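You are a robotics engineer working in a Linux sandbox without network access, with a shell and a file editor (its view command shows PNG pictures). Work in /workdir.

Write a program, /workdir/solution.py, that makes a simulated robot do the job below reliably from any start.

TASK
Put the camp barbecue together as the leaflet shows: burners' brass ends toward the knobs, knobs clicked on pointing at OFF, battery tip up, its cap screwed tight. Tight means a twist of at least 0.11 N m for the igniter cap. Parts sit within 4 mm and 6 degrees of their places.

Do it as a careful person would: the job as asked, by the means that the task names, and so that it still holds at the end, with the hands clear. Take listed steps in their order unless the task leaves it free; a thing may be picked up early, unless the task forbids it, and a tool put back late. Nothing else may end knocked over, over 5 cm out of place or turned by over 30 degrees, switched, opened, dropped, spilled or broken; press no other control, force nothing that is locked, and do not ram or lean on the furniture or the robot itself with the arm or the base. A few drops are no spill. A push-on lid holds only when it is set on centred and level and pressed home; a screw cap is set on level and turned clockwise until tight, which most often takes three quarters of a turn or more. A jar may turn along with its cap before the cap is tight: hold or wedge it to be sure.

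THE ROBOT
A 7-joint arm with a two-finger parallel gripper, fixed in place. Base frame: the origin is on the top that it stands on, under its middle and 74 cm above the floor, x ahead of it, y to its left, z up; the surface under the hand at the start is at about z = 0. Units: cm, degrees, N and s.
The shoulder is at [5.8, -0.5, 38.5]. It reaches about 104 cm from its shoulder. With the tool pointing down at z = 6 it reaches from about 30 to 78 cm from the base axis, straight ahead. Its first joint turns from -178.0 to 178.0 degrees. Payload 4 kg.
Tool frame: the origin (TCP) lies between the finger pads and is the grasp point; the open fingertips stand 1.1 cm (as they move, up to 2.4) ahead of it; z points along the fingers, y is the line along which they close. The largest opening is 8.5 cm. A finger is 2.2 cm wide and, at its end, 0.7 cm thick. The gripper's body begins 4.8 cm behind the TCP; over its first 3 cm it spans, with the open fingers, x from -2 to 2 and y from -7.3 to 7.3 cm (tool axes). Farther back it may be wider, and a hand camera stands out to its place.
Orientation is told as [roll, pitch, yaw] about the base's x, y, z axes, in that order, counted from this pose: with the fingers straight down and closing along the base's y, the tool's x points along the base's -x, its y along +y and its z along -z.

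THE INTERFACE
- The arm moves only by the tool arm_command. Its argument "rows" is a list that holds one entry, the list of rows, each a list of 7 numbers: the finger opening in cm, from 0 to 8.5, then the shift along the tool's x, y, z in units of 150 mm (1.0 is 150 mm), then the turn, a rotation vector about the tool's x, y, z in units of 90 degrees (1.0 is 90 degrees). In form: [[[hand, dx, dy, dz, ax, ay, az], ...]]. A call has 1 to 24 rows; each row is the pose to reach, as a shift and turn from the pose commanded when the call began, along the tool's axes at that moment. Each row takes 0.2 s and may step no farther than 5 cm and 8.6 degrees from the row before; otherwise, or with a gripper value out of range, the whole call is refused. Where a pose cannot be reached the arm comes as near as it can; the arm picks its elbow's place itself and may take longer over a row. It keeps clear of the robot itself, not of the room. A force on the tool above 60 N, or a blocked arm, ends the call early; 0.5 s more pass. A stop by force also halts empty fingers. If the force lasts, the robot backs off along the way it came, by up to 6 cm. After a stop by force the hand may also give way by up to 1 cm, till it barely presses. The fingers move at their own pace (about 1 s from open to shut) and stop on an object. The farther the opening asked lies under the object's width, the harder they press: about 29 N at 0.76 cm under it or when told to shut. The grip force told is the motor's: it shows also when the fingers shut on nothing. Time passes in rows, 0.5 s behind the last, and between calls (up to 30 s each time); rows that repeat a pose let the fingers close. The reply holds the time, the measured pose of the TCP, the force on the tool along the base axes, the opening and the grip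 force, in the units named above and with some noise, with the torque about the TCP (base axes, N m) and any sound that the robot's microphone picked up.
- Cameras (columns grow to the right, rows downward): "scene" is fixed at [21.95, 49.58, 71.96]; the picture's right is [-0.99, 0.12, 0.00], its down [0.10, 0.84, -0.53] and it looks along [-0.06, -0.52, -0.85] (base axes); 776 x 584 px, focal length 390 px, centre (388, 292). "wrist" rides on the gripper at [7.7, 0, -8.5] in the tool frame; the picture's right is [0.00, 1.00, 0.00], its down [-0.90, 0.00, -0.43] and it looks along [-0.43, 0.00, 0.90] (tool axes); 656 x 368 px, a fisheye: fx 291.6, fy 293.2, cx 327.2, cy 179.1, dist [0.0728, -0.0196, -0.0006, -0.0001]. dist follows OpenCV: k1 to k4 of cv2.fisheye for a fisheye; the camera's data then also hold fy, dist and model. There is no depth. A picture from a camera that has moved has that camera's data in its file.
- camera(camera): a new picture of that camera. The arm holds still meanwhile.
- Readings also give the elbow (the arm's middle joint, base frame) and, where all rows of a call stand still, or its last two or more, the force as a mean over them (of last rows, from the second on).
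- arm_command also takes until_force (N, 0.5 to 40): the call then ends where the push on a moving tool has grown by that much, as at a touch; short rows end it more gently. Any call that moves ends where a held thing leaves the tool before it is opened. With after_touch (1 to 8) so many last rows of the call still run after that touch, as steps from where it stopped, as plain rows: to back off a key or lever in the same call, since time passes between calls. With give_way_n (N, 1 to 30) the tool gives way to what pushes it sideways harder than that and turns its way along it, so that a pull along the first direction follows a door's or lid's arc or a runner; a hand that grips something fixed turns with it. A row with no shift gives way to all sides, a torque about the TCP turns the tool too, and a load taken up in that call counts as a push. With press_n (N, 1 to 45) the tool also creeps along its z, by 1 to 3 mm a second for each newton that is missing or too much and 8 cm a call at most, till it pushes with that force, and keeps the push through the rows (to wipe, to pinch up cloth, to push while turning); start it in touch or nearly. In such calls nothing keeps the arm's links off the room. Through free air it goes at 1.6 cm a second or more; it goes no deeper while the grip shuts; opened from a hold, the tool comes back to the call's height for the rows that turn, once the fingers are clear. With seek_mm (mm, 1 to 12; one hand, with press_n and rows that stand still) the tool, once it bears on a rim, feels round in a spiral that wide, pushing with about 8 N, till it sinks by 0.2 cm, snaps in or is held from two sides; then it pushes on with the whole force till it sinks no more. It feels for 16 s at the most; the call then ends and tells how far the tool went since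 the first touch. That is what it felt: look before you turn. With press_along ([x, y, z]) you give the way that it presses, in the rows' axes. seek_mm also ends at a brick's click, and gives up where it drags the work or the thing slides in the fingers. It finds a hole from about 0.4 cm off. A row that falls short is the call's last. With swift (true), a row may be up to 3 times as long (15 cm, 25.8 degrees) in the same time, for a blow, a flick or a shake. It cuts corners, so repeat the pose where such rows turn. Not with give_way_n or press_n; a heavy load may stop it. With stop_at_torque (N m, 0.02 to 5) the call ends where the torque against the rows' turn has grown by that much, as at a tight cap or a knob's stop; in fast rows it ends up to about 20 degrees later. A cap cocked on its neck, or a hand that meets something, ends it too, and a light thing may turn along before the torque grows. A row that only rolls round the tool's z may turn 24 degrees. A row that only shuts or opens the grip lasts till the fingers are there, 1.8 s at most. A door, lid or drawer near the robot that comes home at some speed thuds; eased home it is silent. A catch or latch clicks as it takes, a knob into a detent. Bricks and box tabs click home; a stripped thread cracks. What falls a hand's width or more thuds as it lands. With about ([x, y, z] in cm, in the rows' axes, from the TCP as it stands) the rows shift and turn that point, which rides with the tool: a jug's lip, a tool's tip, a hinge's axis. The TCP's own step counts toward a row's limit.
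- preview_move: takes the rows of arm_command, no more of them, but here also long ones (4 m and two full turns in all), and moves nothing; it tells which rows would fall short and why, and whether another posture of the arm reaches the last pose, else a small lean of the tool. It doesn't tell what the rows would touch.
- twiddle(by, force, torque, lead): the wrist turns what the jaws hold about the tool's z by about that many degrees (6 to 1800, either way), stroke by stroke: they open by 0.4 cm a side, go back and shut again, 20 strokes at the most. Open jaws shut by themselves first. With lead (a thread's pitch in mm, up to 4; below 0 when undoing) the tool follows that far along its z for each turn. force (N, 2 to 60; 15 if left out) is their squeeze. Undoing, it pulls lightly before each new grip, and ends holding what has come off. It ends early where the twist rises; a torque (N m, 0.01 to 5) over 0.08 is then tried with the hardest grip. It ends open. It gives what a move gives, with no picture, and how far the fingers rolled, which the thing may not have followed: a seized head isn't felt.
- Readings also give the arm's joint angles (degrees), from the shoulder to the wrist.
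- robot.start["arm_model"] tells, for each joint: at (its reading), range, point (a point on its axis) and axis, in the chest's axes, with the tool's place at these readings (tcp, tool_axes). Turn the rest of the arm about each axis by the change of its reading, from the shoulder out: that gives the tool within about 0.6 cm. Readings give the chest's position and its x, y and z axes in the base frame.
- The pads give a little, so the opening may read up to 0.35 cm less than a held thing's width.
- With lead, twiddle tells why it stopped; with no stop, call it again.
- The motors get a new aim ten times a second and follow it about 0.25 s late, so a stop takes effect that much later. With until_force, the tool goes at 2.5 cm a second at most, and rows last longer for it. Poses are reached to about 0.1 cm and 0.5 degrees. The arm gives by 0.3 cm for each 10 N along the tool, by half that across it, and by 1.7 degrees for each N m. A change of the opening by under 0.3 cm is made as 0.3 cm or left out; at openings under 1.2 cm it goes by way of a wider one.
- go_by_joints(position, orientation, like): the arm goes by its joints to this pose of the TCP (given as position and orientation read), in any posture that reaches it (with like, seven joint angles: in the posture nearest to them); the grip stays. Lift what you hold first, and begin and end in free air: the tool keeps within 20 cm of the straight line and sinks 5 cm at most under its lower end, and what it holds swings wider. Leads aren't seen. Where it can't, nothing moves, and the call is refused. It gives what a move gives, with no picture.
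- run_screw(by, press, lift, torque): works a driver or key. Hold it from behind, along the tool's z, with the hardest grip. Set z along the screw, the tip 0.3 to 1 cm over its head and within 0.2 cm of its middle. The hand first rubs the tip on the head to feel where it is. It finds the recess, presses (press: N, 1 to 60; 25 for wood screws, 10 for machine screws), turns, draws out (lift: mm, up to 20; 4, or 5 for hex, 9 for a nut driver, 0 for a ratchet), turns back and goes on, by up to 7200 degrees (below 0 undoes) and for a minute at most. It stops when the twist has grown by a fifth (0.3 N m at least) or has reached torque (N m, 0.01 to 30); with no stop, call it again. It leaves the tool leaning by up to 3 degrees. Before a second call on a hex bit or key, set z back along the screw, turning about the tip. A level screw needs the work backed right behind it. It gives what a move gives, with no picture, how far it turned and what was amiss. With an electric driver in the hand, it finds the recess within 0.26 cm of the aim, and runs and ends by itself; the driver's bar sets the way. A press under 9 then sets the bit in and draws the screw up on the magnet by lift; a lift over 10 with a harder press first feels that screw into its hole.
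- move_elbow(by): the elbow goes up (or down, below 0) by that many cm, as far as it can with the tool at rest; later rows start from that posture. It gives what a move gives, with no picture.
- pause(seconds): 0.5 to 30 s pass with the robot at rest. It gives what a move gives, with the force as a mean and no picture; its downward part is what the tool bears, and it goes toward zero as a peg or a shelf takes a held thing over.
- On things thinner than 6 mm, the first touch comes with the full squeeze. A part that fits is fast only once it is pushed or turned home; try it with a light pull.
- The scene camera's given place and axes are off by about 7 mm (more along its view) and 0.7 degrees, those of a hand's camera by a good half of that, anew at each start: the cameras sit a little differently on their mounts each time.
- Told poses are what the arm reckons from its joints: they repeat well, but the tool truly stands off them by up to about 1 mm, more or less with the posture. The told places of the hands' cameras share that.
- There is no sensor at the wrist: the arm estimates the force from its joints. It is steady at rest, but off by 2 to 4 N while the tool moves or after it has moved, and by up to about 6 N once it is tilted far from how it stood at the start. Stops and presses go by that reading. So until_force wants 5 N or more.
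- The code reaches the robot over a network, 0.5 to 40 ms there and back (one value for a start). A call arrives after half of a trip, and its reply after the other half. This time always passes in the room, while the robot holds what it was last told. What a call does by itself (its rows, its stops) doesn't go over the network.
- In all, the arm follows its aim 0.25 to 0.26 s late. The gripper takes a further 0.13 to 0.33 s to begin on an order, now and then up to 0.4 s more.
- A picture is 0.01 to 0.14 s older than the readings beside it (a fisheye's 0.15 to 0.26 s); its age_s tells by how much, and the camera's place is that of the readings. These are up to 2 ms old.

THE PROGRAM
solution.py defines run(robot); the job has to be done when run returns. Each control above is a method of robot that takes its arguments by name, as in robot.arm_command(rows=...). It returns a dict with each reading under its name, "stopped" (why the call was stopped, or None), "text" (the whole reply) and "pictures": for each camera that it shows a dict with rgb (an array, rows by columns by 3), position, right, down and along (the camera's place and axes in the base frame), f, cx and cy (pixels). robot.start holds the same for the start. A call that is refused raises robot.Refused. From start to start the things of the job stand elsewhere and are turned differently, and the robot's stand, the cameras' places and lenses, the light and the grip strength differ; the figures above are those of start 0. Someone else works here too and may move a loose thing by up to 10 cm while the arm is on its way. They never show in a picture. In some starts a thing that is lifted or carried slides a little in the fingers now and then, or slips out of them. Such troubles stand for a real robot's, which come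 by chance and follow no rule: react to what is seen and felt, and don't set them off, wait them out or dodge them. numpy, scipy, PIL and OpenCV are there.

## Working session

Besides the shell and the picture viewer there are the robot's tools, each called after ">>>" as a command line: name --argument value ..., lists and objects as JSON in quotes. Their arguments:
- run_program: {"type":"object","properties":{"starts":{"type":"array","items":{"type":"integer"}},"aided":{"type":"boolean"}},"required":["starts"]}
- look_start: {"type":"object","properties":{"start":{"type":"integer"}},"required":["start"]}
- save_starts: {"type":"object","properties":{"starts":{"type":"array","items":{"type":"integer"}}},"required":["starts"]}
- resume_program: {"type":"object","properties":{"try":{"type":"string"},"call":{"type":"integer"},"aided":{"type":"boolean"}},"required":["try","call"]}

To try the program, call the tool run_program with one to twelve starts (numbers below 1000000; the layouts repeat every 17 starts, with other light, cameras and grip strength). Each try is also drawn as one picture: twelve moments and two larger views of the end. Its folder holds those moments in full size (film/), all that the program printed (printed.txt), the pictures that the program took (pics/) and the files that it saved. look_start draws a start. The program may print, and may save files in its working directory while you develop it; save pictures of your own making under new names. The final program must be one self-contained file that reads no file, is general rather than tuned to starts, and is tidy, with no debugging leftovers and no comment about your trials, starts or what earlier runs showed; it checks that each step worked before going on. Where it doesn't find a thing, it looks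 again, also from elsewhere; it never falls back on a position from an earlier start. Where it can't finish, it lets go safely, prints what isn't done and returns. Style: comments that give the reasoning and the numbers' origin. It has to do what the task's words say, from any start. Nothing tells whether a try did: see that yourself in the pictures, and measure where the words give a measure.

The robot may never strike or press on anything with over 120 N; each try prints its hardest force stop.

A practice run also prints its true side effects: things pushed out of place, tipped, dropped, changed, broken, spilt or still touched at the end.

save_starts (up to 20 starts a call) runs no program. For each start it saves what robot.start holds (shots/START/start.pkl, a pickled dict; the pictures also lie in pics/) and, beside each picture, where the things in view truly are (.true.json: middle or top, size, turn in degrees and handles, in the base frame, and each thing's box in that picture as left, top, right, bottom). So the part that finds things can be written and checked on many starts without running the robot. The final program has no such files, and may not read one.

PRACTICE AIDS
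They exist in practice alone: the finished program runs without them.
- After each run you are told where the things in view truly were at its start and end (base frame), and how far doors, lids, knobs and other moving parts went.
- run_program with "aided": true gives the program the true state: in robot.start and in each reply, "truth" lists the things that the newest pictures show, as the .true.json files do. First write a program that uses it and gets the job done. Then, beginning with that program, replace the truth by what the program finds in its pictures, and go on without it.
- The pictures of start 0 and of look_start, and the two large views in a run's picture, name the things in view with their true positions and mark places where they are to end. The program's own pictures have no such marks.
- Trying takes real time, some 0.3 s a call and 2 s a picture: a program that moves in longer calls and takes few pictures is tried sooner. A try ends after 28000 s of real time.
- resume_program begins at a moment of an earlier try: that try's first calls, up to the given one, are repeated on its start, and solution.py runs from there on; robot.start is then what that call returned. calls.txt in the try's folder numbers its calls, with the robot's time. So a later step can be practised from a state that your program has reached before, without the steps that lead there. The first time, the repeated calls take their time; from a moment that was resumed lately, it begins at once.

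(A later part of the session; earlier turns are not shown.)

>>> run_program --starts '[103,105,106,109,110,111,112,113,114,115,117,118]' --aided true

```text
start 103: the program ran to its end; ended at 962 s after 607 calls; force stops 0; side effects: none; picture: runs/026_start103/film.png
truly, at the start (base frame, cm): camp barbecue middle [49.2, -3.7, 5.5], turned 132.0 degrees; burner tube middle [43.3, 20.1, 0.8], turned 142.0 degrees; burner tube middle [41.2, 25.3, 0.8], turned 134.0 degrees; burner tube middle [34.9, 25.9, 0.8], turned 131.0 degrees; flame guard middle [30.8, 31.6, 1.1], turned 137.0 degrees; flame guard middle [18.9, 36.0, 1.1], turned 105.0 degrees; flame guard middle [12.4, 46.0, 1.1], turned 128.0 degrees; griddle plate middle [75.4, -12.4, 1.1], turned 135.0 degrees; grill grate middle [84.2, -19.6, 0.6], turned 138.0 degrees; grill grate middle [95.5, -28.7, 0.6], turned -40.0 degrees; igniter battery middle [36.1, 11.3, 2.5], turned -150.0 degrees; gas knob middle [74.1, 4.6, 1.4], turned -33.0 degrees; gas knob middle [67.6, 10.2, 1.4], turned 131.0 degrees; gas knob middle [55.0, 16.2, 1.4], turned -27.0 degrees; igniter cap middle [61.6, 20.4, 1.5], turned 159.0 degrees; leaflet middle [71.7, -45.2, 13.3], turned 133.0 degrees
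truly, at the end (base frame, cm): camp barbecue middle [49.2, -3.7, 5.5], turned 132.0 degrees; burner tube middle [52.7, -12.7, 5.2], turned 132.0 degrees; flame guard middle [46.6, -6.1, 7.7], turned 132.0 degrees; flame guard middle [40.6, 0.5, 7.7], turned 133.0 degrees; griddle plate middle [52.8, -12.9, 10.3], turned -48.0 degrees; grill grate middle [46.6, -6.1, 9.8], turned 132.0 degrees; grill grate middle [40.6, 0.6, 9.8], turned -47.0 degrees; gas knob middle [59.0, -0.3, 11.2], turned 132.0 degrees; gas knob middle [63.3, -5.1, 11.2], turned 132.0 degrees; gas knob middle [54.6, 4.5, 11.2], turned 132.0 degrees; igniter cap middle [49.3, 10.3, 11.2], turned -160.0 degrees; battery block middle [33.6, 13.1, 1.1], turned 135.0 degrees
Trying again: stopped in row 4: the held thing left the tool; the commanded pose is now the measured one

start 105: the program ran to its end; ended at 396 s after 270 calls; force stops 0; side effects: none; picture: runs/026_start105/film.png
truly, at the start (base frame, cm): camp barbecue middle [47.1, 1.8, 5.5], turned 135.0 degrees; burner tube middle [39.9, 24.1, 0.8], turned 133.0 degrees; burner tube middle [37.7, 28.8, 0.8], turned 134.0 degrees; burner tube middle [30.8, 29.6, 0.8], turned 145.0 degrees; flame guard middle [21.9, 31.7, 1.1], turned 144.0 degrees; flame guard middle [6.8, 40.5, 1.1], turned 14.0 degrees; flame guard middle [17.7, 55.1, 1.1], turned 59.0 degrees; griddle plate middle [67.9, -10.4, 1.1], turned 132.0 degrees; grill grate middle [78.6, -23.6, 0.6], turned 134.0 degrees; grill grate middle [94.8, -29.7, 0.6], turned -19.0 degrees; igniter battery middle [26.5, 10.5, 2.5], turned 179.0 degrees; gas knob middle [69.4, 5.5, 1.4], turned 152.0 degrees; gas knob middle [63.4, 14.8, 1.4],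 turned 18.0 degrees; gas knob middle [55.6, 17.0, 1.4], turned 130.0 degrees; igniter cap middle [48.6, 23.7, 1.5], turned 124.0 degrees; leaflet middle [53.9, -41.7, 13.3], turned 138.0 degrees
truly, at the end (base frame, cm): camp barbecue middle [47.1, 1.8, 5.5], turned 135.0 degrees; burner tube middle [42.7, 29.1, 1.1], turned -64.0 degrees; burner tube middle [50.9, -7.0, 5.2], turned 135.0 degrees; burner tube middle [44.6, -0.6, 5.2], turned 135.0 degrees; flame guard middle [21.9, 31.7, 1.1], turned 144.0 degrees; flame guard middle [6.8, 40.5, 1.1], turned 14.0 degrees; flame guard middle [17.7, 55.1, 1.1], turned 59.0 degrees; griddle plate middle [67.9, -10.4, 1.1], turned 132.0 degrees; grill grate middle [78.6, -23.6, 0.6], turned 134.0 degrees; grill grate middle [94.8, -29.7, 0.6], turned -19.0 degrees; igniter battery middle [26.5, 10.5, 2.5], turned 179.0 degrees; gas knob middle [69.4, 5.5, 1.4], turned 152.0 degrees; gas knob middle [63.4, 14.8, 1.4], turned 18.0 degrees; gas knob middle [55.6, 17.0, 1.4], turned 130.0 degrees; igniter cap middle [48.6, 23.7, 1.5], turned 124.0 degrees; battery block middle [30.0, 16.6, 1.1], turned 135.0 degrees
Trying again: stopped in row 6: the held thing left the tool; the commanded pose is now the measured one
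Trying again: the fingers did not close on the burner
Trying again: the barbecue's edges cannot be made out
Trying again: the fingers did not close on the burner
Trying again: the barbecue's edges cannot be made out
Not done: burner, flame guard, flame guard, flame guard, griddle, grate, grate, battery, igniter cap, knob, knob, knob

start 106: the program crashed; ended at 913 s after 604 calls; force stops 0; side effects: none; picture: runs/026_start106/film.png
truly, at the start (base frame, cm): camp barbecue middle [47.1, 1.8, 5.5], turned 135.0 degrees; burner tube middle [43.7, 26.8, 0.8], turned 136.0 degrees; burner tube middle [35.7, 27.3, 0.8], turned 131.0 degrees; burner tube middle [34.1, 33.3, 0.8], turned 142.0 degrees; flame guard middle [29.8, 37.5, 1.1], turned 134.0 degrees; flame guard middle [20.8, 44.5, 1.1], turned 138.0 degrees; flame guard middle [7.7, 51.7, 1.1], turned -26.0 degrees; griddle plate middle [72.5, -6.7, 1.1], turned 135.0 degrees; grill grate middle [76.2, -20.8, 0.6], turned -53.0 degrees; grill grate middle [90.3, -36.3, 0.6], turned -67.0 degrees; igniter battery middle [24.5, 22.0, 2.5], turned -56.0 degrees; gas knob middle [68.6, 4.8, 1.4], turned 103.0 degrees; gas knob middle [63.5, 12.9, 1.4], turned -119.0 degrees; gas knob middle [62.2, 19.7, 1.4], turned 128.0 degrees; igniter cap middle [53.5, 19.9, 1.5], turned -70.0 degrees; battery block middle [30.0, 16.6, 1.1], turned 135.0 degrees
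truly, at the end (base frame, cm): camp barbecue middle [47.1, 1.8, 5.5], turned 135.0 degrees; burner tube middle [50.9, -7.0, 5.2], turned 135.0 degrees; flame guard middle [44.5, -0.7, 7.7], turned 135.0 degrees; flame guard middle [38.2, 5.8, 7.7], turned -45.0 degrees; griddle plate middle [51.0, -7.2, 10.3], turned -45.0 degrees; grill grate middle [44.6, -0.7, 9.8], turned -45.0 degrees; grill grate middle [38.2, 5.7, 9.8], turned -45.0 degrees; gas knob middle [61.2, 1.1, 11.2], turned 135.0 degrees; gas knob middle [63.6, 12.9, 1.4], turned -117.0 degrees; gas knob middle [56.6, 5.7, 11.2], turned 135.0 degrees; igniter cap middle [46.5, 15.8, 11.2], turned -68.0 degrees
Trying again: the knob does not go into its seat
Trying again: the arm fell short of its aim
Trying again: the arm fell short of its aim
Trying again: the arm fell short of its aim
Trying again: the arm fell short of its aim
Traceback (most recent call last):
  File "solution.py", line 1155, in run
    def run(robot): _run(Spy(robot))
                    ~~~~^^^^^^^^^^^^
  File "solution.py", line 1078, in run
    job.withdraw()
    ~~~~~~~~~~~~^^
  File "solution.py", line 1123, in g
    try: r = f(s, *a, **k)
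             ~^^^^^^^^^^^^
  File "solution.py", line 1047, in withdraw
    self.let_go(min(max(arm.width + 0.8, 1.3), WIDEST))
    ~~~~~~~~~~~^^^^^^^^^^^^^^^^^^^^^^^^^^^^^^^^^^^^^^^^
  File "solution.py", line 1000, in let_go
    arm.follow([arm.aim @ shift(z=-BACK)], step=1)
    ~~~~~~~~~~^^^^^^^^^^^^^^^^^^^^^^^^^^^^^^^^^^^^
  File "solution.py", line 1149, in g
    a0 = s.aim; r = f(s, *a, **k)
                    ~^^^^^^^^^^^^
  File "solution.py", line 610, in follow
    raise Setback(stopped or "the arm fell short of its aim")
<run_path>.Setback: the arm fell short of its aim

start 109: the program ran to its end; ended at 1223 s after 849 calls; force stops 0; side effects: none; picture: runs/026_start109/film.png
truly, at the start (base frame, cm): camp barbecue middle [46.1, -6.7, 5.5], turned 136.0 degrees; burner tube middle [38.3, 17.9, 0.8], turned 141.0 degrees; burner tube middle [40.0, 33.5, 0.8], turned -143.0 degrees; burner tube middle [28.6, 18.1, 0.8], turned -57.0 degrees; flame guard middle [25.9, 26.8, 1.1], turned 142.0 degrees; flame guard middle [24.0, 34.7, 1.1], turned 135.0 degrees; flame guard middle [8.9, 41.1, 1.1], turned 116.0 degrees; griddle plate middle [67.3, -19.8, 1.1], turned 139.0 degrees; grill grate middle [82.0, -24.6, 0.6], turned 133.0 degrees; grill grate middle [88.2, -37.5, 0.6], turned 150.0 degrees; igniter battery middle [24.4, 5.8, 2.5], turned 155.0 degrees; gas knob middle [68.3, -4.5, 1.4], turned 153.0 degrees; gas knob middle [65.5, 5.8, 1.4], turned 103.0 degrees; gas knob middle [55.3, 12.0, 1.4], turned 180.0 degrees; igniter cap middle [47.8, 17.1, 1.5], turned -95.0 degrees
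truly, at the end (base frame, cm): camp barbecue middle [46.1, -6.7, 5.5], turned 136.0 degrees; burner tube middle [50.1, -15.5, 5.2], turned 136.0 degrees; flame guard middle [43.6, -9.3, 7.7], turned 136.0 degrees; flame guard middle [37.2, -3.1, 7.7], turned 136.0 degrees; griddle plate middle [50.2, -15.7, 10.3], turned -44.0 degrees; grill grate middle [43.7, -9.4, 9.8], turned 136.0 degrees; grill grate middle [37.2, -3.0, 9.8], turned 136.0 degrees; gas knob middle [50.9, 1.9, 11.2], turned 135.0 degrees; gas knob middle [55.6, -2.6, 11.2], turned 136.0 degrees; gas knob middle [60.3, -7.2, 11.2], turned 136.0 degrees; igniter cap middle [45.3, 7.3, 11.2], turned -94.0 degrees; battery block middle [30.1, 9.6, 1.1], turned 135.0 degrees
Trying again: the knob does not go into its seat
Trying again: the knob does not go into its seat

start 110: the program ran to its end; ended at 876 s after 532 calls; force stops 0; side effects: none; picture: runs/026_start110/film.png
truly, at the start (base frame, cm): camp barbecue middle [44.4, 5.8, 5.5], turned 133.0 degrees; burner tube middle [37.8, 28.6, 0.8], turned 136.0 degrees; burner tube middle [33.2, 31.2, 0.8], turned 137.0 degrees; burner tube middle [28.4, 35.5, 0.8], turned -26.0 degrees; flame guard middle [24.4, 42.2, 1.1], turned 134.0 degrees; flame guard middle [14.1, 42.4, 1.1], turned 133.0 degrees; flame guard middle [6.7, 52.9, 1.1], turned 165.0 degrees; griddle plate middle [66.0, -6.8, 1.1], turned 131.0 degrees; grill grate middle [79.8, -14.1, 0.6], turned 134.0 degrees; grill grate middle [88.4, -27.6, 0.6], turned 171.0 degrees; igniter battery middle [21.5, 21.6, 2.5], turned 34.0 degrees; gas knob middle [68.3, 11.1, 1.4], turned 145.0 degrees; gas knob middle [61.2, 14.9, 1.4], turned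 126.0 degrees; gas knob middle [55.5, 19.9, 1.4], turned -72.0 degrees; igniter cap middle [48.1, 30.4, 1.5], turned 23.0 degrees; battery block middle [26.5, 20.2, 1.1], turned 135.0 degrees
truly, at the end (base frame, cm): camp barbecue middle [44.4, 5.8, 5.5], turned 133.0 degrees; flame guard middle [41.7, 3.3, 7.7], turned 133.0 degrees; flame guard middle [35.7, 9.8, 7.7], turned 132.0 degrees; griddle plate middle [48.0, -3.4, 10.3], turned -47.0 degrees; grill grate middle [41.9, 3.4, 9.8], turned 133.0 degrees; grill grate middle [35.6, 9.9, 9.8], turned 133.0 degrees; gas knob middle [54.1, 9.3, 11.2], turned 133.0 degrees; gas knob middle [58.5, 4.5, 11.2], turned 133.0 degrees; gas knob middle [49.7, 14.1, 11.2], turned 133.0 degrees; igniter cap middle [44.3, 19.8, 11.2], turned 54.0 degrees; battery block middle [26.5, 20.2, 1.1], turned 135.0 degrees

start 111: the program ran to its end; ended at 1042 s after 695 calls; force stops 0; side effects: none; picture: runs/026_start111/film.png
truly, at the start (base frame, cm): camp barbecue middle [44.7, -0.7, 5.5], turned 137.0 degrees; burner tube middle [41.4, 25.1, 0.8], turned 136.0 degrees; burner tube middle [36.4, 26.5, 0.8], turned 137.0 degrees; burner tube middle [36.0, 33.8, 0.8], turned 141.0 degrees; flame guard middle [26.4, 34.4, 1.1], turned 141.0 degrees; flame guard middle [18.3, 38.7, 1.1], turned 126.0 degrees; flame guard middle [4.1, 43.2, 1.1], turned -69.0 degrees; griddle plate middle [72.5, -6.7, 1.1], turned 135.0 degrees; grill grate middle [79.4, -22.3, 0.6], turned -29.0 degrees; grill grate middle [95.3, -30.9, 0.6], turned -67.0 degrees; igniter battery middle [22.6, 17.7, 2.5], turned 105.0 degrees; gas knob middle [66.4, 3.5, 1.4], turned 46.0 degrees; gas knob middle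 [63.4, 15.4, 1.4], turned 70.0 degrees; gas knob middle [55.9, 16.8, 1.4], turned 167.0 degrees; igniter cap middle [47.3, 21.9, 1.5], turned 46.0 degrees; battery block middle [30.0, 16.6, 1.1], turned 135.0 degrees
truly, at the end (base frame, cm): camp barbecue middle [44.7, -0.7, 5.5], turned 137.0 degrees; burner tube middle [42.3, -3.3, 5.2], turned 137.0 degrees; flame guard middle [48.9, -9.5, 7.7], turned 137.0 degrees; flame guard middle [42.2, -3.3, 7.7], turned 137.0 degrees; flame guard middle [35.7, 2.9, 7.7], turned -43.0 degrees; griddle plate middle [49.0, -9.6, 10.3], turned -43.0 degrees; grill grate middle [42.3, -3.3, 9.8], turned -43.0 degrees; grill grate middle [35.8, 2.9, 9.8], turned -43.0 degrees; gas knob middle [49.3, 7.9, 11.2], turned 131.0 degrees; gas knob middle [54.1, 3.5, 11.2], turned 137.0 degrees; gas knob middle [58.9, -0.9, 11.2], turned 137.0 degrees; igniter cap middle [43.6, 13.3, 11.2], turned 50.0 degrees; battery block middle [30.0, 16.6, 1.1], turned 135.0 degrees
Trying again: the knob does not go into its seat

start 112: the program ran to its end; ended at 1310 s after 955 calls; force stops 0; side effects: none; picture: runs/026_start112/film.png
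truly, at the start (base frame, cm): camp barbecue middle [37.6, -8.8, 5.5], turned 133.0 degrees; burner tube middle [36.4, 20.9, 0.8], turned 138.0 degrees; burner tube middle [32.3, 24.6, 0.8], turned 134.0 degrees; burner tube middle [26.3, 26.1, 0.8], turned 130.0 degrees; flame guard middle [21.4, 30.0, 1.1], turned 134.0 degrees; flame guard middle [13.6, 33.5, 1.1], turned 127.0 degrees; flame guard middle [1.9, 39.6, 1.1], turned 104.0 degrees; griddle plate middle [65.0, -15.4, 1.1], turned 136.0 degrees; grill grate middle [71.3, -27.7, 0.6], turned 151.0 degrees; grill grate middle [85.9, -40.0, 0.6], turned -159.0 degrees; igniter battery middle [28.0, 12.5, 2.5], turned 34.0 degrees; gas knob middle [56.2, 0.9, 1.4], turned -39.0 degrees; gas knob middle [44.4, 9.7, 1.4], turned 133.0 degrees; gas knob middle [39.3, 15.0, 1.4], turned 139.0 degrees; igniter cap middle [45.9, 19.8, 1.5], turned 136.0 degrees; battery block middle [23.0, 9.6, 1.1], turned 135.0 degrees
truly, at the end (base frame, cm): camp barbecue middle [37.6, -8.8, 5.5], turned 133.0 degrees; burner tube middle [35.0, -11.3, 5.2], turned 134.0 degrees; flame guard middle [35.0, -11.4, 7.7], turned 134.0 degrees; flame guard middle [28.9, -4.8, 7.7], turned 133.0 degrees; griddle plate middle [41.2, -17.9, 10.3], turned -47.0 degrees; grill grate middle [35.0, -11.4, 9.8], turned 134.0 degrees; grill grate middle [67.3, -29.9, 0.6], turned -155.0 degrees; igniter battery middle [28.0, 12.5, 2.5], turned 34.0 degrees; gas knob middle [56.2, 0.9, 1.4], turned -39.0 degrees; gas knob middle [44.4, 9.7, 1.4], turned 133.0 degrees; gas knob middle [39.3, 15.0, 1.4], turned 139.0 degrees; igniter cap middle [45.9, 19.8, 1.5], turned 136.0 degrees; leaflet middle [56.5, -49.6, 13.3], turned 140.0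 degrees
Trying again: stopped in row 8: the held thing left the tool; the commanded pose is now the measured one
Trying again: the grate does not go into its seat
Trying again: the grate does not go into its seat
Trying again: the grate does not go into its seat
Trying again: the grate does not go into its seat
Not done: grate, battery, igniter cap, knob, knob, knob

start 113: the program ran to its end; ended at 855 s after 544 calls; force stops 0; side effects: none; picture: runs/026_start113/film.png
truly, at the start (base frame, cm): camp barbecue middle [46.6, 0.3, 5.5], turned 135.0 degrees; burner tube middle [41.3, 24.4, 0.8], turned 137.0 degrees; burner tube middle [38.3, 29.3, 0.8], turned 139.0 degrees; burner tube middle [32.8, 31.6, 0.8], turned 131.0 degrees; flame guard middle [27.5, 35.4, 1.1], turned 128.0 degrees; flame guard middle [24.0, 41.8, 1.1], turned 135.0 degrees; flame guard middle [18.8, 55.9, 1.1], turned 23.0 degrees; griddle plate middle [73.2, -5.9, 1.1], turned 134.0 degrees; grill grate middle [78.7, -16.7, 0.6], turned 132.0 degrees; grill grate middle [90.6, -32.5, 0.6], turned 78.0 degrees; igniter battery middle [26.3, 9.4, 2.5], turned -104.0 degrees; gas knob middle [69.5, 8.2, 1.4], turned 13.0 degrees; gas knob middle [61.2, 10.4, 1.4], turned 153.0 degrees; gas knob middle [58.5, 16.9, 1.4], turned 159.0 degrees; igniter cap middle [48.5, 21.8, 1.5], turned 45.0 degrees; battery block middle [30.0, 16.6, 1.1], turned 135.0 degrees
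truly, at the end (base frame, cm): camp barbecue middle [46.6, 0.3, 5.5], turned 135.0 degrees; flame guard middle [44.1, -2.4, 7.7], turned 135.0 degrees; flame guard middle [37.7, 4.1, 7.7], turned -45.0 degrees; griddle plate middle [50.6, -8.8, 10.3], turned -45.0 degrees; grill grate middle [44.1, -2.3, 9.8], turned 135.0 degrees; grill grate middle [37.7, 4.1, 9.8], turned 135.0 degrees; gas knob middle [51.6, 8.7, 11.2], turned 135.0 degrees; gas knob middle [60.7, -0.5, 11.2], turned 135.0 degrees; gas knob middle [56.2, 4.1, 11.2], turned 135.0 degrees; igniter cap middle [46.1, 14.3, 11.2], turned 47.0 degrees; battery block middle [30.0, 16.6, 1.1], turned 135.0 degrees

start 114: the program ran to its end; ended at 967 s after 608 calls; force stops 0; side effects: none; picture: runs/026_start114/film.png
truly, at the start (base frame, cm): camp barbecue middle [41.1, -4.9, 5.5], turned 137.0 degrees; burner tube middle [32.6, 17.2, 0.8], turned 134.0 degrees; burner tube middle [31.7, 22.9, 0.8], turned 138.0 degrees; burner tube middle [28.2, 27.7, 0.8], turned 122.0 degrees; flame guard middle [22.6, 32.0, 1.1], turned 137.0 degrees; flame guard middle [13.0, 35.7, 1.1], turned 138.0 degrees; flame guard middle [4.7, 44.7, 1.1], turned -49.0 degrees; griddle plate middle [67.1, -13.2, 1.1], turned 134.0 degrees; grill grate middle [73.8, -22.1, 0.6], turned 135.0 degrees; grill grate middle [80.1, -39.6, 0.6], turned 101.0 degrees; igniter battery middle [18.4, -6.1, 2.5], turned -68.0 degrees; gas knob middle [63.8, -2.6, 1.4], turned 114.0 degrees; gas knob middle [57.9, 2.8, 1.4], turned 149.0 degrees; gas knob middle [49.4, 12.6, 1.4], turned 46.0 degrees; igniter cap middle [55.1, 10.2, 1.5], turned 114.0 degrees
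truly, at the end (base frame, cm): camp barbecue middle [41.1, -4.9, 5.5], turned 137.0 degrees; burner tube middle [45.2, -13.7, 5.2], turned 137.0 degrees; flame guard middle [38.6, -7.6, 7.7], turned 137.0 degrees; flame guard middle [32.2, -1.3, 7.7], turned -43.0 degrees; griddle plate middle [45.3, -13.7, 10.3], turned -44.0 degrees; grill grate middle [38.6, -7.4, 9.8], turned 137.0 degrees; grill grate middle [32.1, -1.4, 9.8], turned 136.0 degrees; gas knob middle [50.5, -0.7, 11.2], turned 136.0 degrees; gas knob middle [55.2, -5.2, 11.2], turned 137.0 degrees; gas knob middle [45.8, 3.7, 11.2], turned 133.0 degrees; igniter cap middle [40.1, 9.1, 11.2], turned 175.0 degrees; battery block middle [23.0, 9.6, 1.1], turned 135.0 degrees
Trying again: the fingers did not close on the grate
Trying again: the arm fell short of its aim
Trying again: the arm fell short of its aim

start 115: the program crashed; ended at 1223 s after 900 calls; force stops 0; side effects: none; picture: runs/026_start115/film.png
truly, at the start (base frame, cm): camp barbecue middle [37.7, -6.3, 5.5], turned 134.0 degrees; burner tube middle [39.8, 28.8, 0.8], turned 43.0 degrees; burner tube middle [31.8, 21.7, 0.8], turned -56.0 degrees; burner tube middle [24.5, 23.4, 0.8], turned 137.0 degrees; flame guard middle [16.9, 24.4, 1.1], turned 137.0 degrees; flame guard middle [9.1, 30.8, 1.1], turned 123.0 degrees; flame guard middle [5.1, 41.5, 1.1], turned -31.0 degrees; griddle plate middle [64.3, -13.7, 1.1], turned 130.0 degrees; grill grate middle [74.1, -21.4, 0.6], turned 144.0 degrees; grill grate middle [87.7, -38.0, 0.6], turned -96.0 degrees; igniter battery middle [18.8, 13.2, 2.5], turned 147.0 degrees; gas knob middle [58.9, -2.9, 1.4], turned 167.0 degrees; gas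 knob middle [57.2, 7.4, 1.4], turned -37.0 degrees; gas knob middle [53.5, 2.7, 1.4], turned -47.0 degrees; igniter cap middle [45.8, 13.2, 1.5], turned 155.0 degrees
truly, at the end (base frame, cm): camp barbecue middle [37.7, -6.3, 5.5], turned 134.0 degrees; burner tube middle [35.2, -8.7, 5.2], turned 134.0 degrees; flame guard middle [29.0, -2.3, 7.7], turned 134.0 degrees; flame guard middle [41.3, -15.3, 7.7], turned 134.0 degrees; flame guard middle [35.1, -8.9, 7.7], turned -46.0 degrees; griddle plate middle [41.4, -15.1, 10.3], turned -46.0 degrees; grill grate middle [35.2, -8.8, 9.8], turned 134.0 degrees; grill grate middle [71.2, -24.3, 0.6], turned -102.0 degrees; igniter battery middle [18.8, 13.2, 2.5], turned 147.0 degrees; gas knob middle [58.9, -2.9, 1.4], turned 167.0 degrees; gas knob middle [57.2, 7.4, 1.4], turned -37.0 degrees; gas knob middle [53.5, 2.7, 1.4], turned -47.0 degrees; igniter cap middle [45.8, 13.2, 1.5], turned 155.0 degrees; leaflet middle [56.8, -50.3, 13.3], turned 135.0 degrees
Trying again: the grate does not go into its seat
Trying again: the grate does not go into its seat
Trying again: the grate does not go into its seat
Trying again: the grate does not go into its seat
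Trying again: the arm fell short of its aim
Traceback (most recent call last):
  File "solution.py", line 1155, in run
    def run(robot): _run(Spy(robot))
                    ~~~~^^^^^^^^^^^^
  File "solution.py", line 1078, in run
    job.withdraw()
    ~~~~~~~~~~~~^^
  File "solution.py", line 1123, in g
    try: r = f(s, *a, **k)
             ~^^^^^^^^^^^^
  File "solution.py", line 1047, in withdraw
    self.let_go(min(max(arm.width + 0.8, 1.3), WIDEST))
    ~~~~~~~~~~~^^^^^^^^^^^^^^^^^^^^^^^^^^^^^^^^^^^^^^^^
  File "solution.py", line 1000, in let_go
    arm.follow([arm.aim @ shift(z=-BACK)], step=1)
    ~~~~~~~~~~^^^^^^^^^^^^^^^^^^^^^^^^^^^^^^^^^^^^
  File "solution.py", line 1149, in g
    a0 = s.aim; r = f(s, *a, **k)
                    ~^^^^^^^^^^^^
  File "solution.py", line 610, in follow
    raise Setback(stopped or "the arm fell short of its aim")
<run_path>.Setback: the arm fell short of its aim

start 117: the program ran to its end; ended at 932 s after 604 calls; force stops 0; side effects: none; picture: runs/026_start117/film.png
truly, at the start (base frame, cm): camp barbecue middle [46.4, 1.8, 5.5], turned 136.0 degrees; burner tube middle [42.6, 26.5, 0.8], turned 137.0 degrees; burner tube middle [37.5, 28.8, 0.8], turned 131.0 degrees; burner tube middle [33.6, 32.1, 0.8], turned 131.0 degrees; flame guard middle [29.2, 36.6, 1.1], turned 134.0 degrees; flame guard middle [23.8, 42.7, 1.1], turned -30.0 degrees; flame guard middle [12.5, 48.9, 1.1], turned 111.0 degrees; griddle plate middle [72.0, -5.7, 1.1], turned 136.0 degrees; grill grate middle [75.6, -19.0, 0.6], turned 135.0 degrees; grill grate middle [89.9, -31.8, 0.6], turned 3.0 degrees; igniter battery middle [21.4, -1.6, 2.5], turned -177.0 degrees; gas knob middle [69.0, 7.7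, 1.4], turned 131.0 degrees; gas knob middle [63.3, 11.0, 1.4], turned 17.0 degrees; gas knob middle [58.7, 16.6, 1.4], turned 83.0 degrees; igniter cap middle [51.1, 23.9, 1.5], turned 98.0 degrees; leaflet middle [62.7, -42.8, 13.3], turned 138.0 degrees
truly, at the end (base frame, cm): camp barbecue middle [46.4, 1.8, 5.5], turned 136.0 degrees; flame guard middle [43.9, -0.9, 7.7], turned 136.0 degrees; flame guard middle [37.6, 5.5, 7.7], turned 136.0 degrees; griddle plate middle [50.5, -7.0, 10.3], turned -44.0 degrees; grill grate middle [43.9, -0.8, 9.8], turned 136.0 degrees; grill grate middle [37.6, 5.6, 9.8], turned -44.0 degrees; gas knob middle [60.6, 1.3, 11.2], turned 136.0 degrees; gas knob middle [51.3, 10.4, 11.2], turned 136.0 degrees; gas knob middle [55.9, 5.8, 11.2], turned 136.0 degrees; igniter cap middle [45.7, 15.8, 11.2], turned 129.0 degrees; battery block middle [30.0, 16.6, 1.1], turned 135.0 degrees
Trying again: stopped in row 1: the held thing left the tool; the commanded pose is now the measured one

start 118: the program ran to its end; ended at 1278 s after 858 calls; force stops 0; side effects: none; picture: runs/026_start118/film.png
truly, at the start (base frame, cm): camp barbecue middle [46.9, 1.6, 5.5], turned 133.0 degrees; burner tube middle [40.1, 23.9, 0.8], turned 139.0 degrees; burner tube middle [39.0, 30.3, 0.8], turned 140.0 degrees; burner tube middle [34.0, 32.5, 0.8], turned 136.0 degrees; flame guard middle [29.1, 36.1, 1.1], turned 138.0 degrees; flame guard middle [24.9, 42.9, 1.1], turned 143.0 degrees; flame guard middle [9.4, 46.4, 1.1], turned -11.0 degrees; griddle plate middle [73.7, -5.8, 1.1], turned 131.0 degrees; grill grate middle [81.1, -16.5, 0.6], turned 144.0 degrees; grill grate middle [89.8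, -32.1, 0.6], turned 10.0 degrees; igniter battery middle [23.5, 20.1, 2.5], turned -76.0 degrees; gas knob middle [71.0, 5.6, 1.4], turned -46.0 degrees; gas knob middle [67.4, 11.4, 1.4], turned 118.0 degrees; gas knob middle [57.7, 18.0, 1.4], turned 65.0 degrees; igniter cap middle [52.6, 23.5, 1.5], turned -13.0 degrees; leaflet middle [62.9, -41.8, 13.3], turned 138.0 degrees
truly, at the end (base frame, cm): camp barbecue middle [46.9, 1.6, 5.5], turned 133.0 degrees; burner tube middle [50.3, -7.4, 5.2], turned 133.0 degrees; flame guard middle [44.2, -1.0, 7.7], turned 133.0 degrees; flame guard middle [38.1, 5.7, 7.7], turned -47.0 degrees; griddle plate middle [50.5, -7.5, 10.3], turned -47.0 degrees; grill grate middle [44.4, -1.0, 9.8], turned 133.0 degrees; grill grate middle [38.1, 5.8, 9.8], turned -47.0 degrees; gas knob middle [56.6, 5.1, 11.2], turned 132.0 degrees; gas knob middle [61.0, 0.3, 11.2], turned 132.0 degrees; gas knob middle [52.1, 9.9, 11.2], turned 129.0 degrees; igniter cap middle [46.8, 15.6, 11.2], turned 21.0 degrees; battery block middle [30.0, 16.6, 1.1], turned 135.0 degrees
Trying again: stopped in row 4: the held thing left the tool; the commanded pose is now the measured one
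Trying again: stopped in row 4: the held thing left the tool; the commanded pose is now the measured one
Trying again: the knob does not go into its seat
```

```bash
cd /workdir; ls; wc -l src/*.py; cat mk.sh; cat lg.sh; ls runs | tail -30
```

```text
base.py
c2.py
cam.py
dev.py
final.py
h.py
lg.sh
mk.sh
old
ov.py
pics
runs
shots
solution.py
src
start0
t.py
t2.py
t3.py
tl.py
tmp
tune.py
vp.py
  174 src/a_geom.py
   62 src/b_shapes.py
  177 src/c_view.py
  103 src/d_kinds.py
  126 src/e_arm.py
  438 src/f_job.py
  101 src/m0.py
   33 src/x_collect.py
   23 src/x_survey.py
   75 src/z_debug.py
 1312 total
cd /workdir; cat src/a_geom.py src/b_shapes.py src/c_view.py src/d_kinds.py src/e_arm.py src/f_job.py > final.py
if [ "$1" = final ]; then cp final.py solution.py; else cat final.py src/z_debug.py > solution.py; fi
python -c "import final" 
# compact view of a log
sed -e 's/stopped in row [0-9]*: the force on the tool changed.*/touch/' -e 's/stopped in row [0-9]*: //' -e 's/; the commanded pose.*//' -e 's/arm_command //' -e 's/array(//g' -e 's/  */ /g' -e 's/cpu[0-9.]* //' -e "s/'until_force'/uf/" $1/log.txt | cut -c1-${2:-170}
021_start1
021_start13
021_start14
021_start2
021_start4
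021_start5
025_start22
025_start23
025_start28
025_start33
025_start38
025_start47
025_start53
025_start56
025_start59
025_start63
025_start73
025_start9
026_start103
026_start105
026_start106
026_start109
026_start110
026_start111
026_start112
026_start113
026_start114
026_start115
026_start117
026_start118
```

```bash
cd /workdir; cat src/a_geom.py src/b_shapes.py
```

```text
import collections
import dataclasses
import functools
import itertools

import cv2
import numpy as np
from scipy.spatial import ConvexHull
from scipy.spatial.transform import Rotation

# ----------------------------------------------------------------------------------------------
# Poses are 4 x 4 matrices; lengths are in cm and angles in degrees.
# ----------------------------------------------------------------------------------------------

inv = np.linalg.inv
SAME = np.eye(4)
DOWN = np.diag([-1.0, 1.0, -1.0, 1.0])  # the tool at roll, pitch and yaw 0


def shift(x=0.0, y=0.0, z=0.0):
    pose = np.eye(4)
    pose[:3, 3] = x, y, z
    return pose


def spin(x=0.0, y=0.0, z=0.0):
    """The turn by this rotation vector."""
    pose = np.eye(4)
    pose[:3, :3] = cv2.Rodrigues(np.radians(np.array([x, y, z], float)))[0]
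    return pose


def nudge(six):
    return shift(*six[:3]) @ spin(*six[3:6])


def turn_of(pose):
    return Rotation.from_matrix(pose[:3, :3]).as_rotvec(degrees=True)


def apply(pose, points):
    return np.asarray(points, float) @ pose[:3, :3].T + pose[:3, 3]


def at_height(pose, z):
    return shift(z=z - pose[2, 3]) @ pose


def heading(pose):
    """The yaw, read from the y axis: the closing line of the tool, the length of a part."""
    return np.degrees(np.arctan2(-pose[0, 1], pose[1, 1]))


def tilt(pose):
    return np.degrees(np.arccos(np.clip(pose[2, 2], -1, 1)))


def apart(a, b):
    """The level distance between two poses."""
    return np.linalg.norm(a[:2, 3] - b[:2, 3])


def wrap(angle):
    return (angle + 180) % 360 - 180


def unit(vectors):
    return vectors / (np.linalg.norm(vectors, axis=-1, keepdims=True) + 1e-9)


def sin(angle):
    return np.sin(np.radians(angle))


def cos(angle):
    return np.cos(np.radians(angle))


# ----------------------------------------------------------------------------------------------
# Shapes. One model of each thing serves to find it, to measure it and to keep clear of it.
# ----------------------------------------------------------------------------------------------

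COLOURS = ["wood", "red", "white", "dark", "brass", "blue", "grey"]


class Prism:
    """A convex outline drawn out along one axis. A round one shows no creases on its side."""

    def __init__(self, outline, axis, span, colour=None, rounded=False):
        outline = np.array(outline, float)
        outline = outline[ConvexHull(outline).vertices]
        sides = np.roll(outline, -1, axis=0) - outline
        normals = np.insert(unit(sides[:, ::-1] * [1, -1]), axis, 0, axis=1)
        low, high = (np.insert(outline, axis, end, axis=1) for end in span)
        along = np.eye(3)[axis]
        self.colour = colour
        self.normals = np.vstack([normals, -along, along])
        self.offsets = (np.vstack([low, high]) @ self.normals.T).max(axis=0)
        self.edges = []  # two ends, the normals of the two faces, whether it is rounded off
        for i, normal in enumerate(normals):
            j = (i + 1) % len(normals)
            self.edges += [(low[i], low[j], normal, -along, False),
                           (high[i], high[j], normal, along, False),
                           (low[j], high[j], normal, normals[j], rounded)]

    def distance(self, points):
        """Below zero inside; outside it is never more than the true distance."""
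        return (points @ self.normals.T - self.offsets).max(axis=-1)

    def hides(self, eye, points, margin):
        """Whether the line of sight to each point passes within `margin` of the prism."""
        room = self.offsets + margin - self.normals @ eye
        rate = (points - eye) @ self.normals.T
        share = room / np.where(np.abs(rate) < 1e-9, 1e-9, rate)
        enter = np.where(rate <= -1e-9, share, 0).max(axis=-1)
        leave = np.where(rate > -1e-9, share, 1).min(axis=-1)
        return enter < leave


def box(x, y, z, colour=None):
    return Prism(list(itertools.product(x, y)), 2, sorted(z), colour)


def rod(radius, z, colour=None, at=(0, 0), sides=24):
    angles = np.arange(sides) * 360 / sides
    return Prism(np.c_[cos(angles), sin(angles)] * radius + at, 2, z, colour, rounded=True)


def bar(half_profile, y, colour=None):
    """A prism along y; its profile, in x and z, is the same on both sides."""
    return Prism([(side * x, z) for x, z in half_profile for side in (1, -1)], 1, y, colour)


class Shape:
    """Prisms that make up a thing, with points about `spacing` apart along their edges."""

    def __init__(self, *prisms, spacing=0.5):
        self.prisms = prisms
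        samples = []
        for prism in prisms:
            colour = COLOURS.index(prism.colour) if prism.colour else -1
            for a, b, left, right, rounded in prism.edges:
                count = int(np.ceil(np.linalg.norm(b - a) / spacing))
                points = a + np.outer((np.arange(count) + 0.5) / count, b - a)
                for other in prisms:  # where prisms of one colour join, there is no edge
                    if other is not prism and other.colour == prism.colour:
                        for way in (2 * left - right, 2 * right - left):
                            points = points[other.distance(points + 0.01 * way) > 0]
                facts = [*unit(b - a), *left, *right, rounded, colour]
                samples.append(np.c_[points, np.tile(facts, (len(points), 1))])
        samples = np.vstack(samples)
        self.points, self.tangents, self.left, self.right = np.split(samples[:, :12], 4, axis=1)
        self.rounded, self.colours = samples[:, 12] > 0, samples[:, 13].astype(int)
        self.bounds = self.points.min(axis=0), self.points.max(axis=0)
        self.radius = np.linalg.norm(self.points[:, :2], axis=1).max()

    def distance(self, points):
        return np.min([prism.distance(points) for prism in self.prisms], axis=0)

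    def spans(self, points):
        """Whether any of the points lies within the shape's bounding box."""
        return np.all((points > self.bounds[0]) & (points < self.bounds[1]), axis=1).any()

    def hides(self, eye, points, margin):
        return np.any([prism.hides(eye, points, margin) for prism in self.prisms], axis=0)

    def edges_seen_from(self, eye):
        """The numbers of the edge points that show from there, and which lie between two faces that show."""
        left = np.sum((eye - self.points) * self.left, axis=1) > 0
        right = np.sum((eye - self.points) * self.right, axis=1) > 0
        facing = np.flatnonzero(np.where(self.rounded, left ^ right, left | right) & (self.colours >= 0))
        return facing[~self.hides(eye, self.points[facing], -0.02)], left & right


TUBE_PROFILE = [(0.62, 0), (1.09, 0.5), (1.09, 1.08), (0.62, 1.58)]
TUBE = Shape(bar(TUBE_PROFILE, (-5.22, 7.3), "white"), bar(TUBE_PROFILE, (-7.3, -5.22), "brass"))
GUARD = Shape(*(Prism([(s * x, z) for x, z in sheet], 1, (-8.1, 8.1), "grey") for s in (1, -1)
                for sheet in ([(2.2, 0), (2.2, 0.9), (2.05, 0.9), (2.05, 0)],
                              [(2.2, 0.9), (0, 2.1), (0, 1.93), (2.2, 0.73)])))
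GRIDDLE = Shape(box((-4.37, 4.37), (-8.77, 8.77), (0, 0.4), "dark"),
                *(box((s * 4.08, s * 4.37), (-8.77, 8.77), (0, 2.13), "dark") for s in (1, -1)),
                *(box((-4.37, 4.37), (s * 8.5, s * 8.77), (0, 1.15), "dark") for s in (1, -1)))
GRATE = Shape(*(box((x - 0.24, x + 0.24), (-8.79, 8.79), (0.05, 1.03), "dark")
                for x in np.linspace(-4.14, 4.14, 5)),
              *(box((-4.38, 4.38), (s * 8.22, s * 8.79), (0.05, 1.03), "dark") for s in (1, -1)))
BATTERY = Shape(rod(0.69, (0, 3.3), "blue"), rod(0.69, (3.3, 4.76)), rod(0.69, (4.76, 4.78), "grey"))
CAP = Shape(rod(1.5, (0, 2.6), "dark"), rod(0.83, (2.6, 2.92), "red"))
KNOB = Shape(rod(1.69, (0, 1.13), "dark"), bar([(0.54, 1.13), (0.47, 2.67)], (-1.62, 1.62), "dark"),
             box((-0.23, 0.23), (0.28, 1.56), (2.67, 2.69), "white"), spacing=0.25)
STEMS = [(x, -13.05) for x in (-10.5, -4.0, 2.5)]
WELL = (10.3, -13.05)
BARBECUE = Shape(
    box((-14.15, 14.15), (-16.75, -9.6), (0, 9.65)), box((-14, 14), (-9.5, 9.5), (0, 2.5)),
    *(box((-14.15, 14.15), (s * 9.0, s * 9.6), (0, 10.4)) for s in (1, -1)),
    *(box((s * 13.6, s * 14.15), (-9.6, 9.6), (0, 10.4)) for s in (1, -1)),
    *(rod(0.28, (9.65, 10.9), at=at, sides=4) for at in STEMS),
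    rod(1.05, (9.65, 10.3), at=WELL, sides=8),
    box((14, 16.3), (-13.8, -12.3), (4, 6.5)),
    *(box((s * 14, s * 16.85), (-4.9, 4.9), (8, 9)) for s in (1, -1)), spacing=1)
RIM = [(s * (0.09 + 0.2 * sin(a)), 10.23 + 0.2 * cos(a)) for s in (1, -1) for a in (10, 35, 60, 90)]
TOP = Shape(
    box((-14.15, 14.15), (-16.73, -9.5), (9.64, 9.65), "red"),
    *(Prism(np.add(RIM, (s * 9.29, 0)), 0, (-13.6, 13.6), "red", rounded=True) for s in (1, -1)),
    *(Prism(np.add(RIM, (s * 13.87, 0)), 1, (-9.6, 9.6), "red", rounded=True) for s in (1, -1)),
    *(rod(0.9, (9.65, 9.8), "white", at) for at in STEMS),
    rod(1.05, (9.65, 10.3), "dark", WELL))
LEAFLET = Shape(Prism([(-9.65, 0), (3.3, 26.5), (3.4, 26.5), (-9.55, 0)], 0, (-21, 21), "white"),
                Prism([(-9.5, 0), (3.4, 26.4), (9.65, 0)], 0, (-20.9, 20.9)), spacing=1.5)
# The robot's own stand, in the base frame: foot, plate, first link and camera pole.
STAND = Shape(rod(12.5, (0, 4), sides=16), box((-10, 11.5), (-14, 21), (7.3, 10)),
              rod(5, (10, 45), at=(6, 0), sides=8), rod(4.5, (10, 70), at=(-6, 16), sides=8), spacing=1.5)
# Behind the hand, in the tool frame: the camera with its bracket, and the wrist.
WRIST = Shape(box((0, 10), (-2.5, 2.5), (-12, -7.5)), box((0, 9), (-4.5, 4.5), (-16.5, -12)),
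              box((-5.5, -3), (-2.3, 2.3), (-11.5, -7.5)), rod(4.8, (-36, -14), sides=8), spacing=1.5)
WIDEST = 8.5


def fingertip(width):
    return 1.1 - 4.4 + np.sqrt(5.75 ** 2 - (width / 2 - 0.57) ** 2)


@functools.lru_cache(None)
def hand(width):
    inner, tip = width / 2, fingertip(width)
    swing = np.degrees(np.arccos((inner - 0.57) / 5.75)) - 56.7
    y, z = 3.06 + 3.17 * cos(swing), -8.35 + 3.17 * sin(swing)
    finger = [(inner, tip), (inner + 0.7, tip), (inner + 1.15, tip - 1.2),
              (inner + 1.15, tip - 4), (inner, tip - 4)]
    links = [(inner + 0.1, tip - 3.9), (inner + 1.2, tip - 3.9), (inner + 3.2, tip - 4.7),
             (y + 0.7, z), (y + 0.3, z - 0.8), (0.7, -8.5)]
    knuckle = [(inner + 0.1, tip - 3.9), (inner + 1.3, tip - 3.9), (2, -8.5), (0.7, -8.5)]
    return Shape(*(Prism([(s * a, b) for a, b in outline], 0, (-half, half))
                   for s in (1, -1) for outline, half in ((finger, 1.1), (links, 1.3), (knuckle, 2.0))),
                 box((-2.0, 2.0), (-3.8, 3.8), (-8.7, -6.3)), rod(3.8, (-14, -8.7), sides=12), spacing=1)
```

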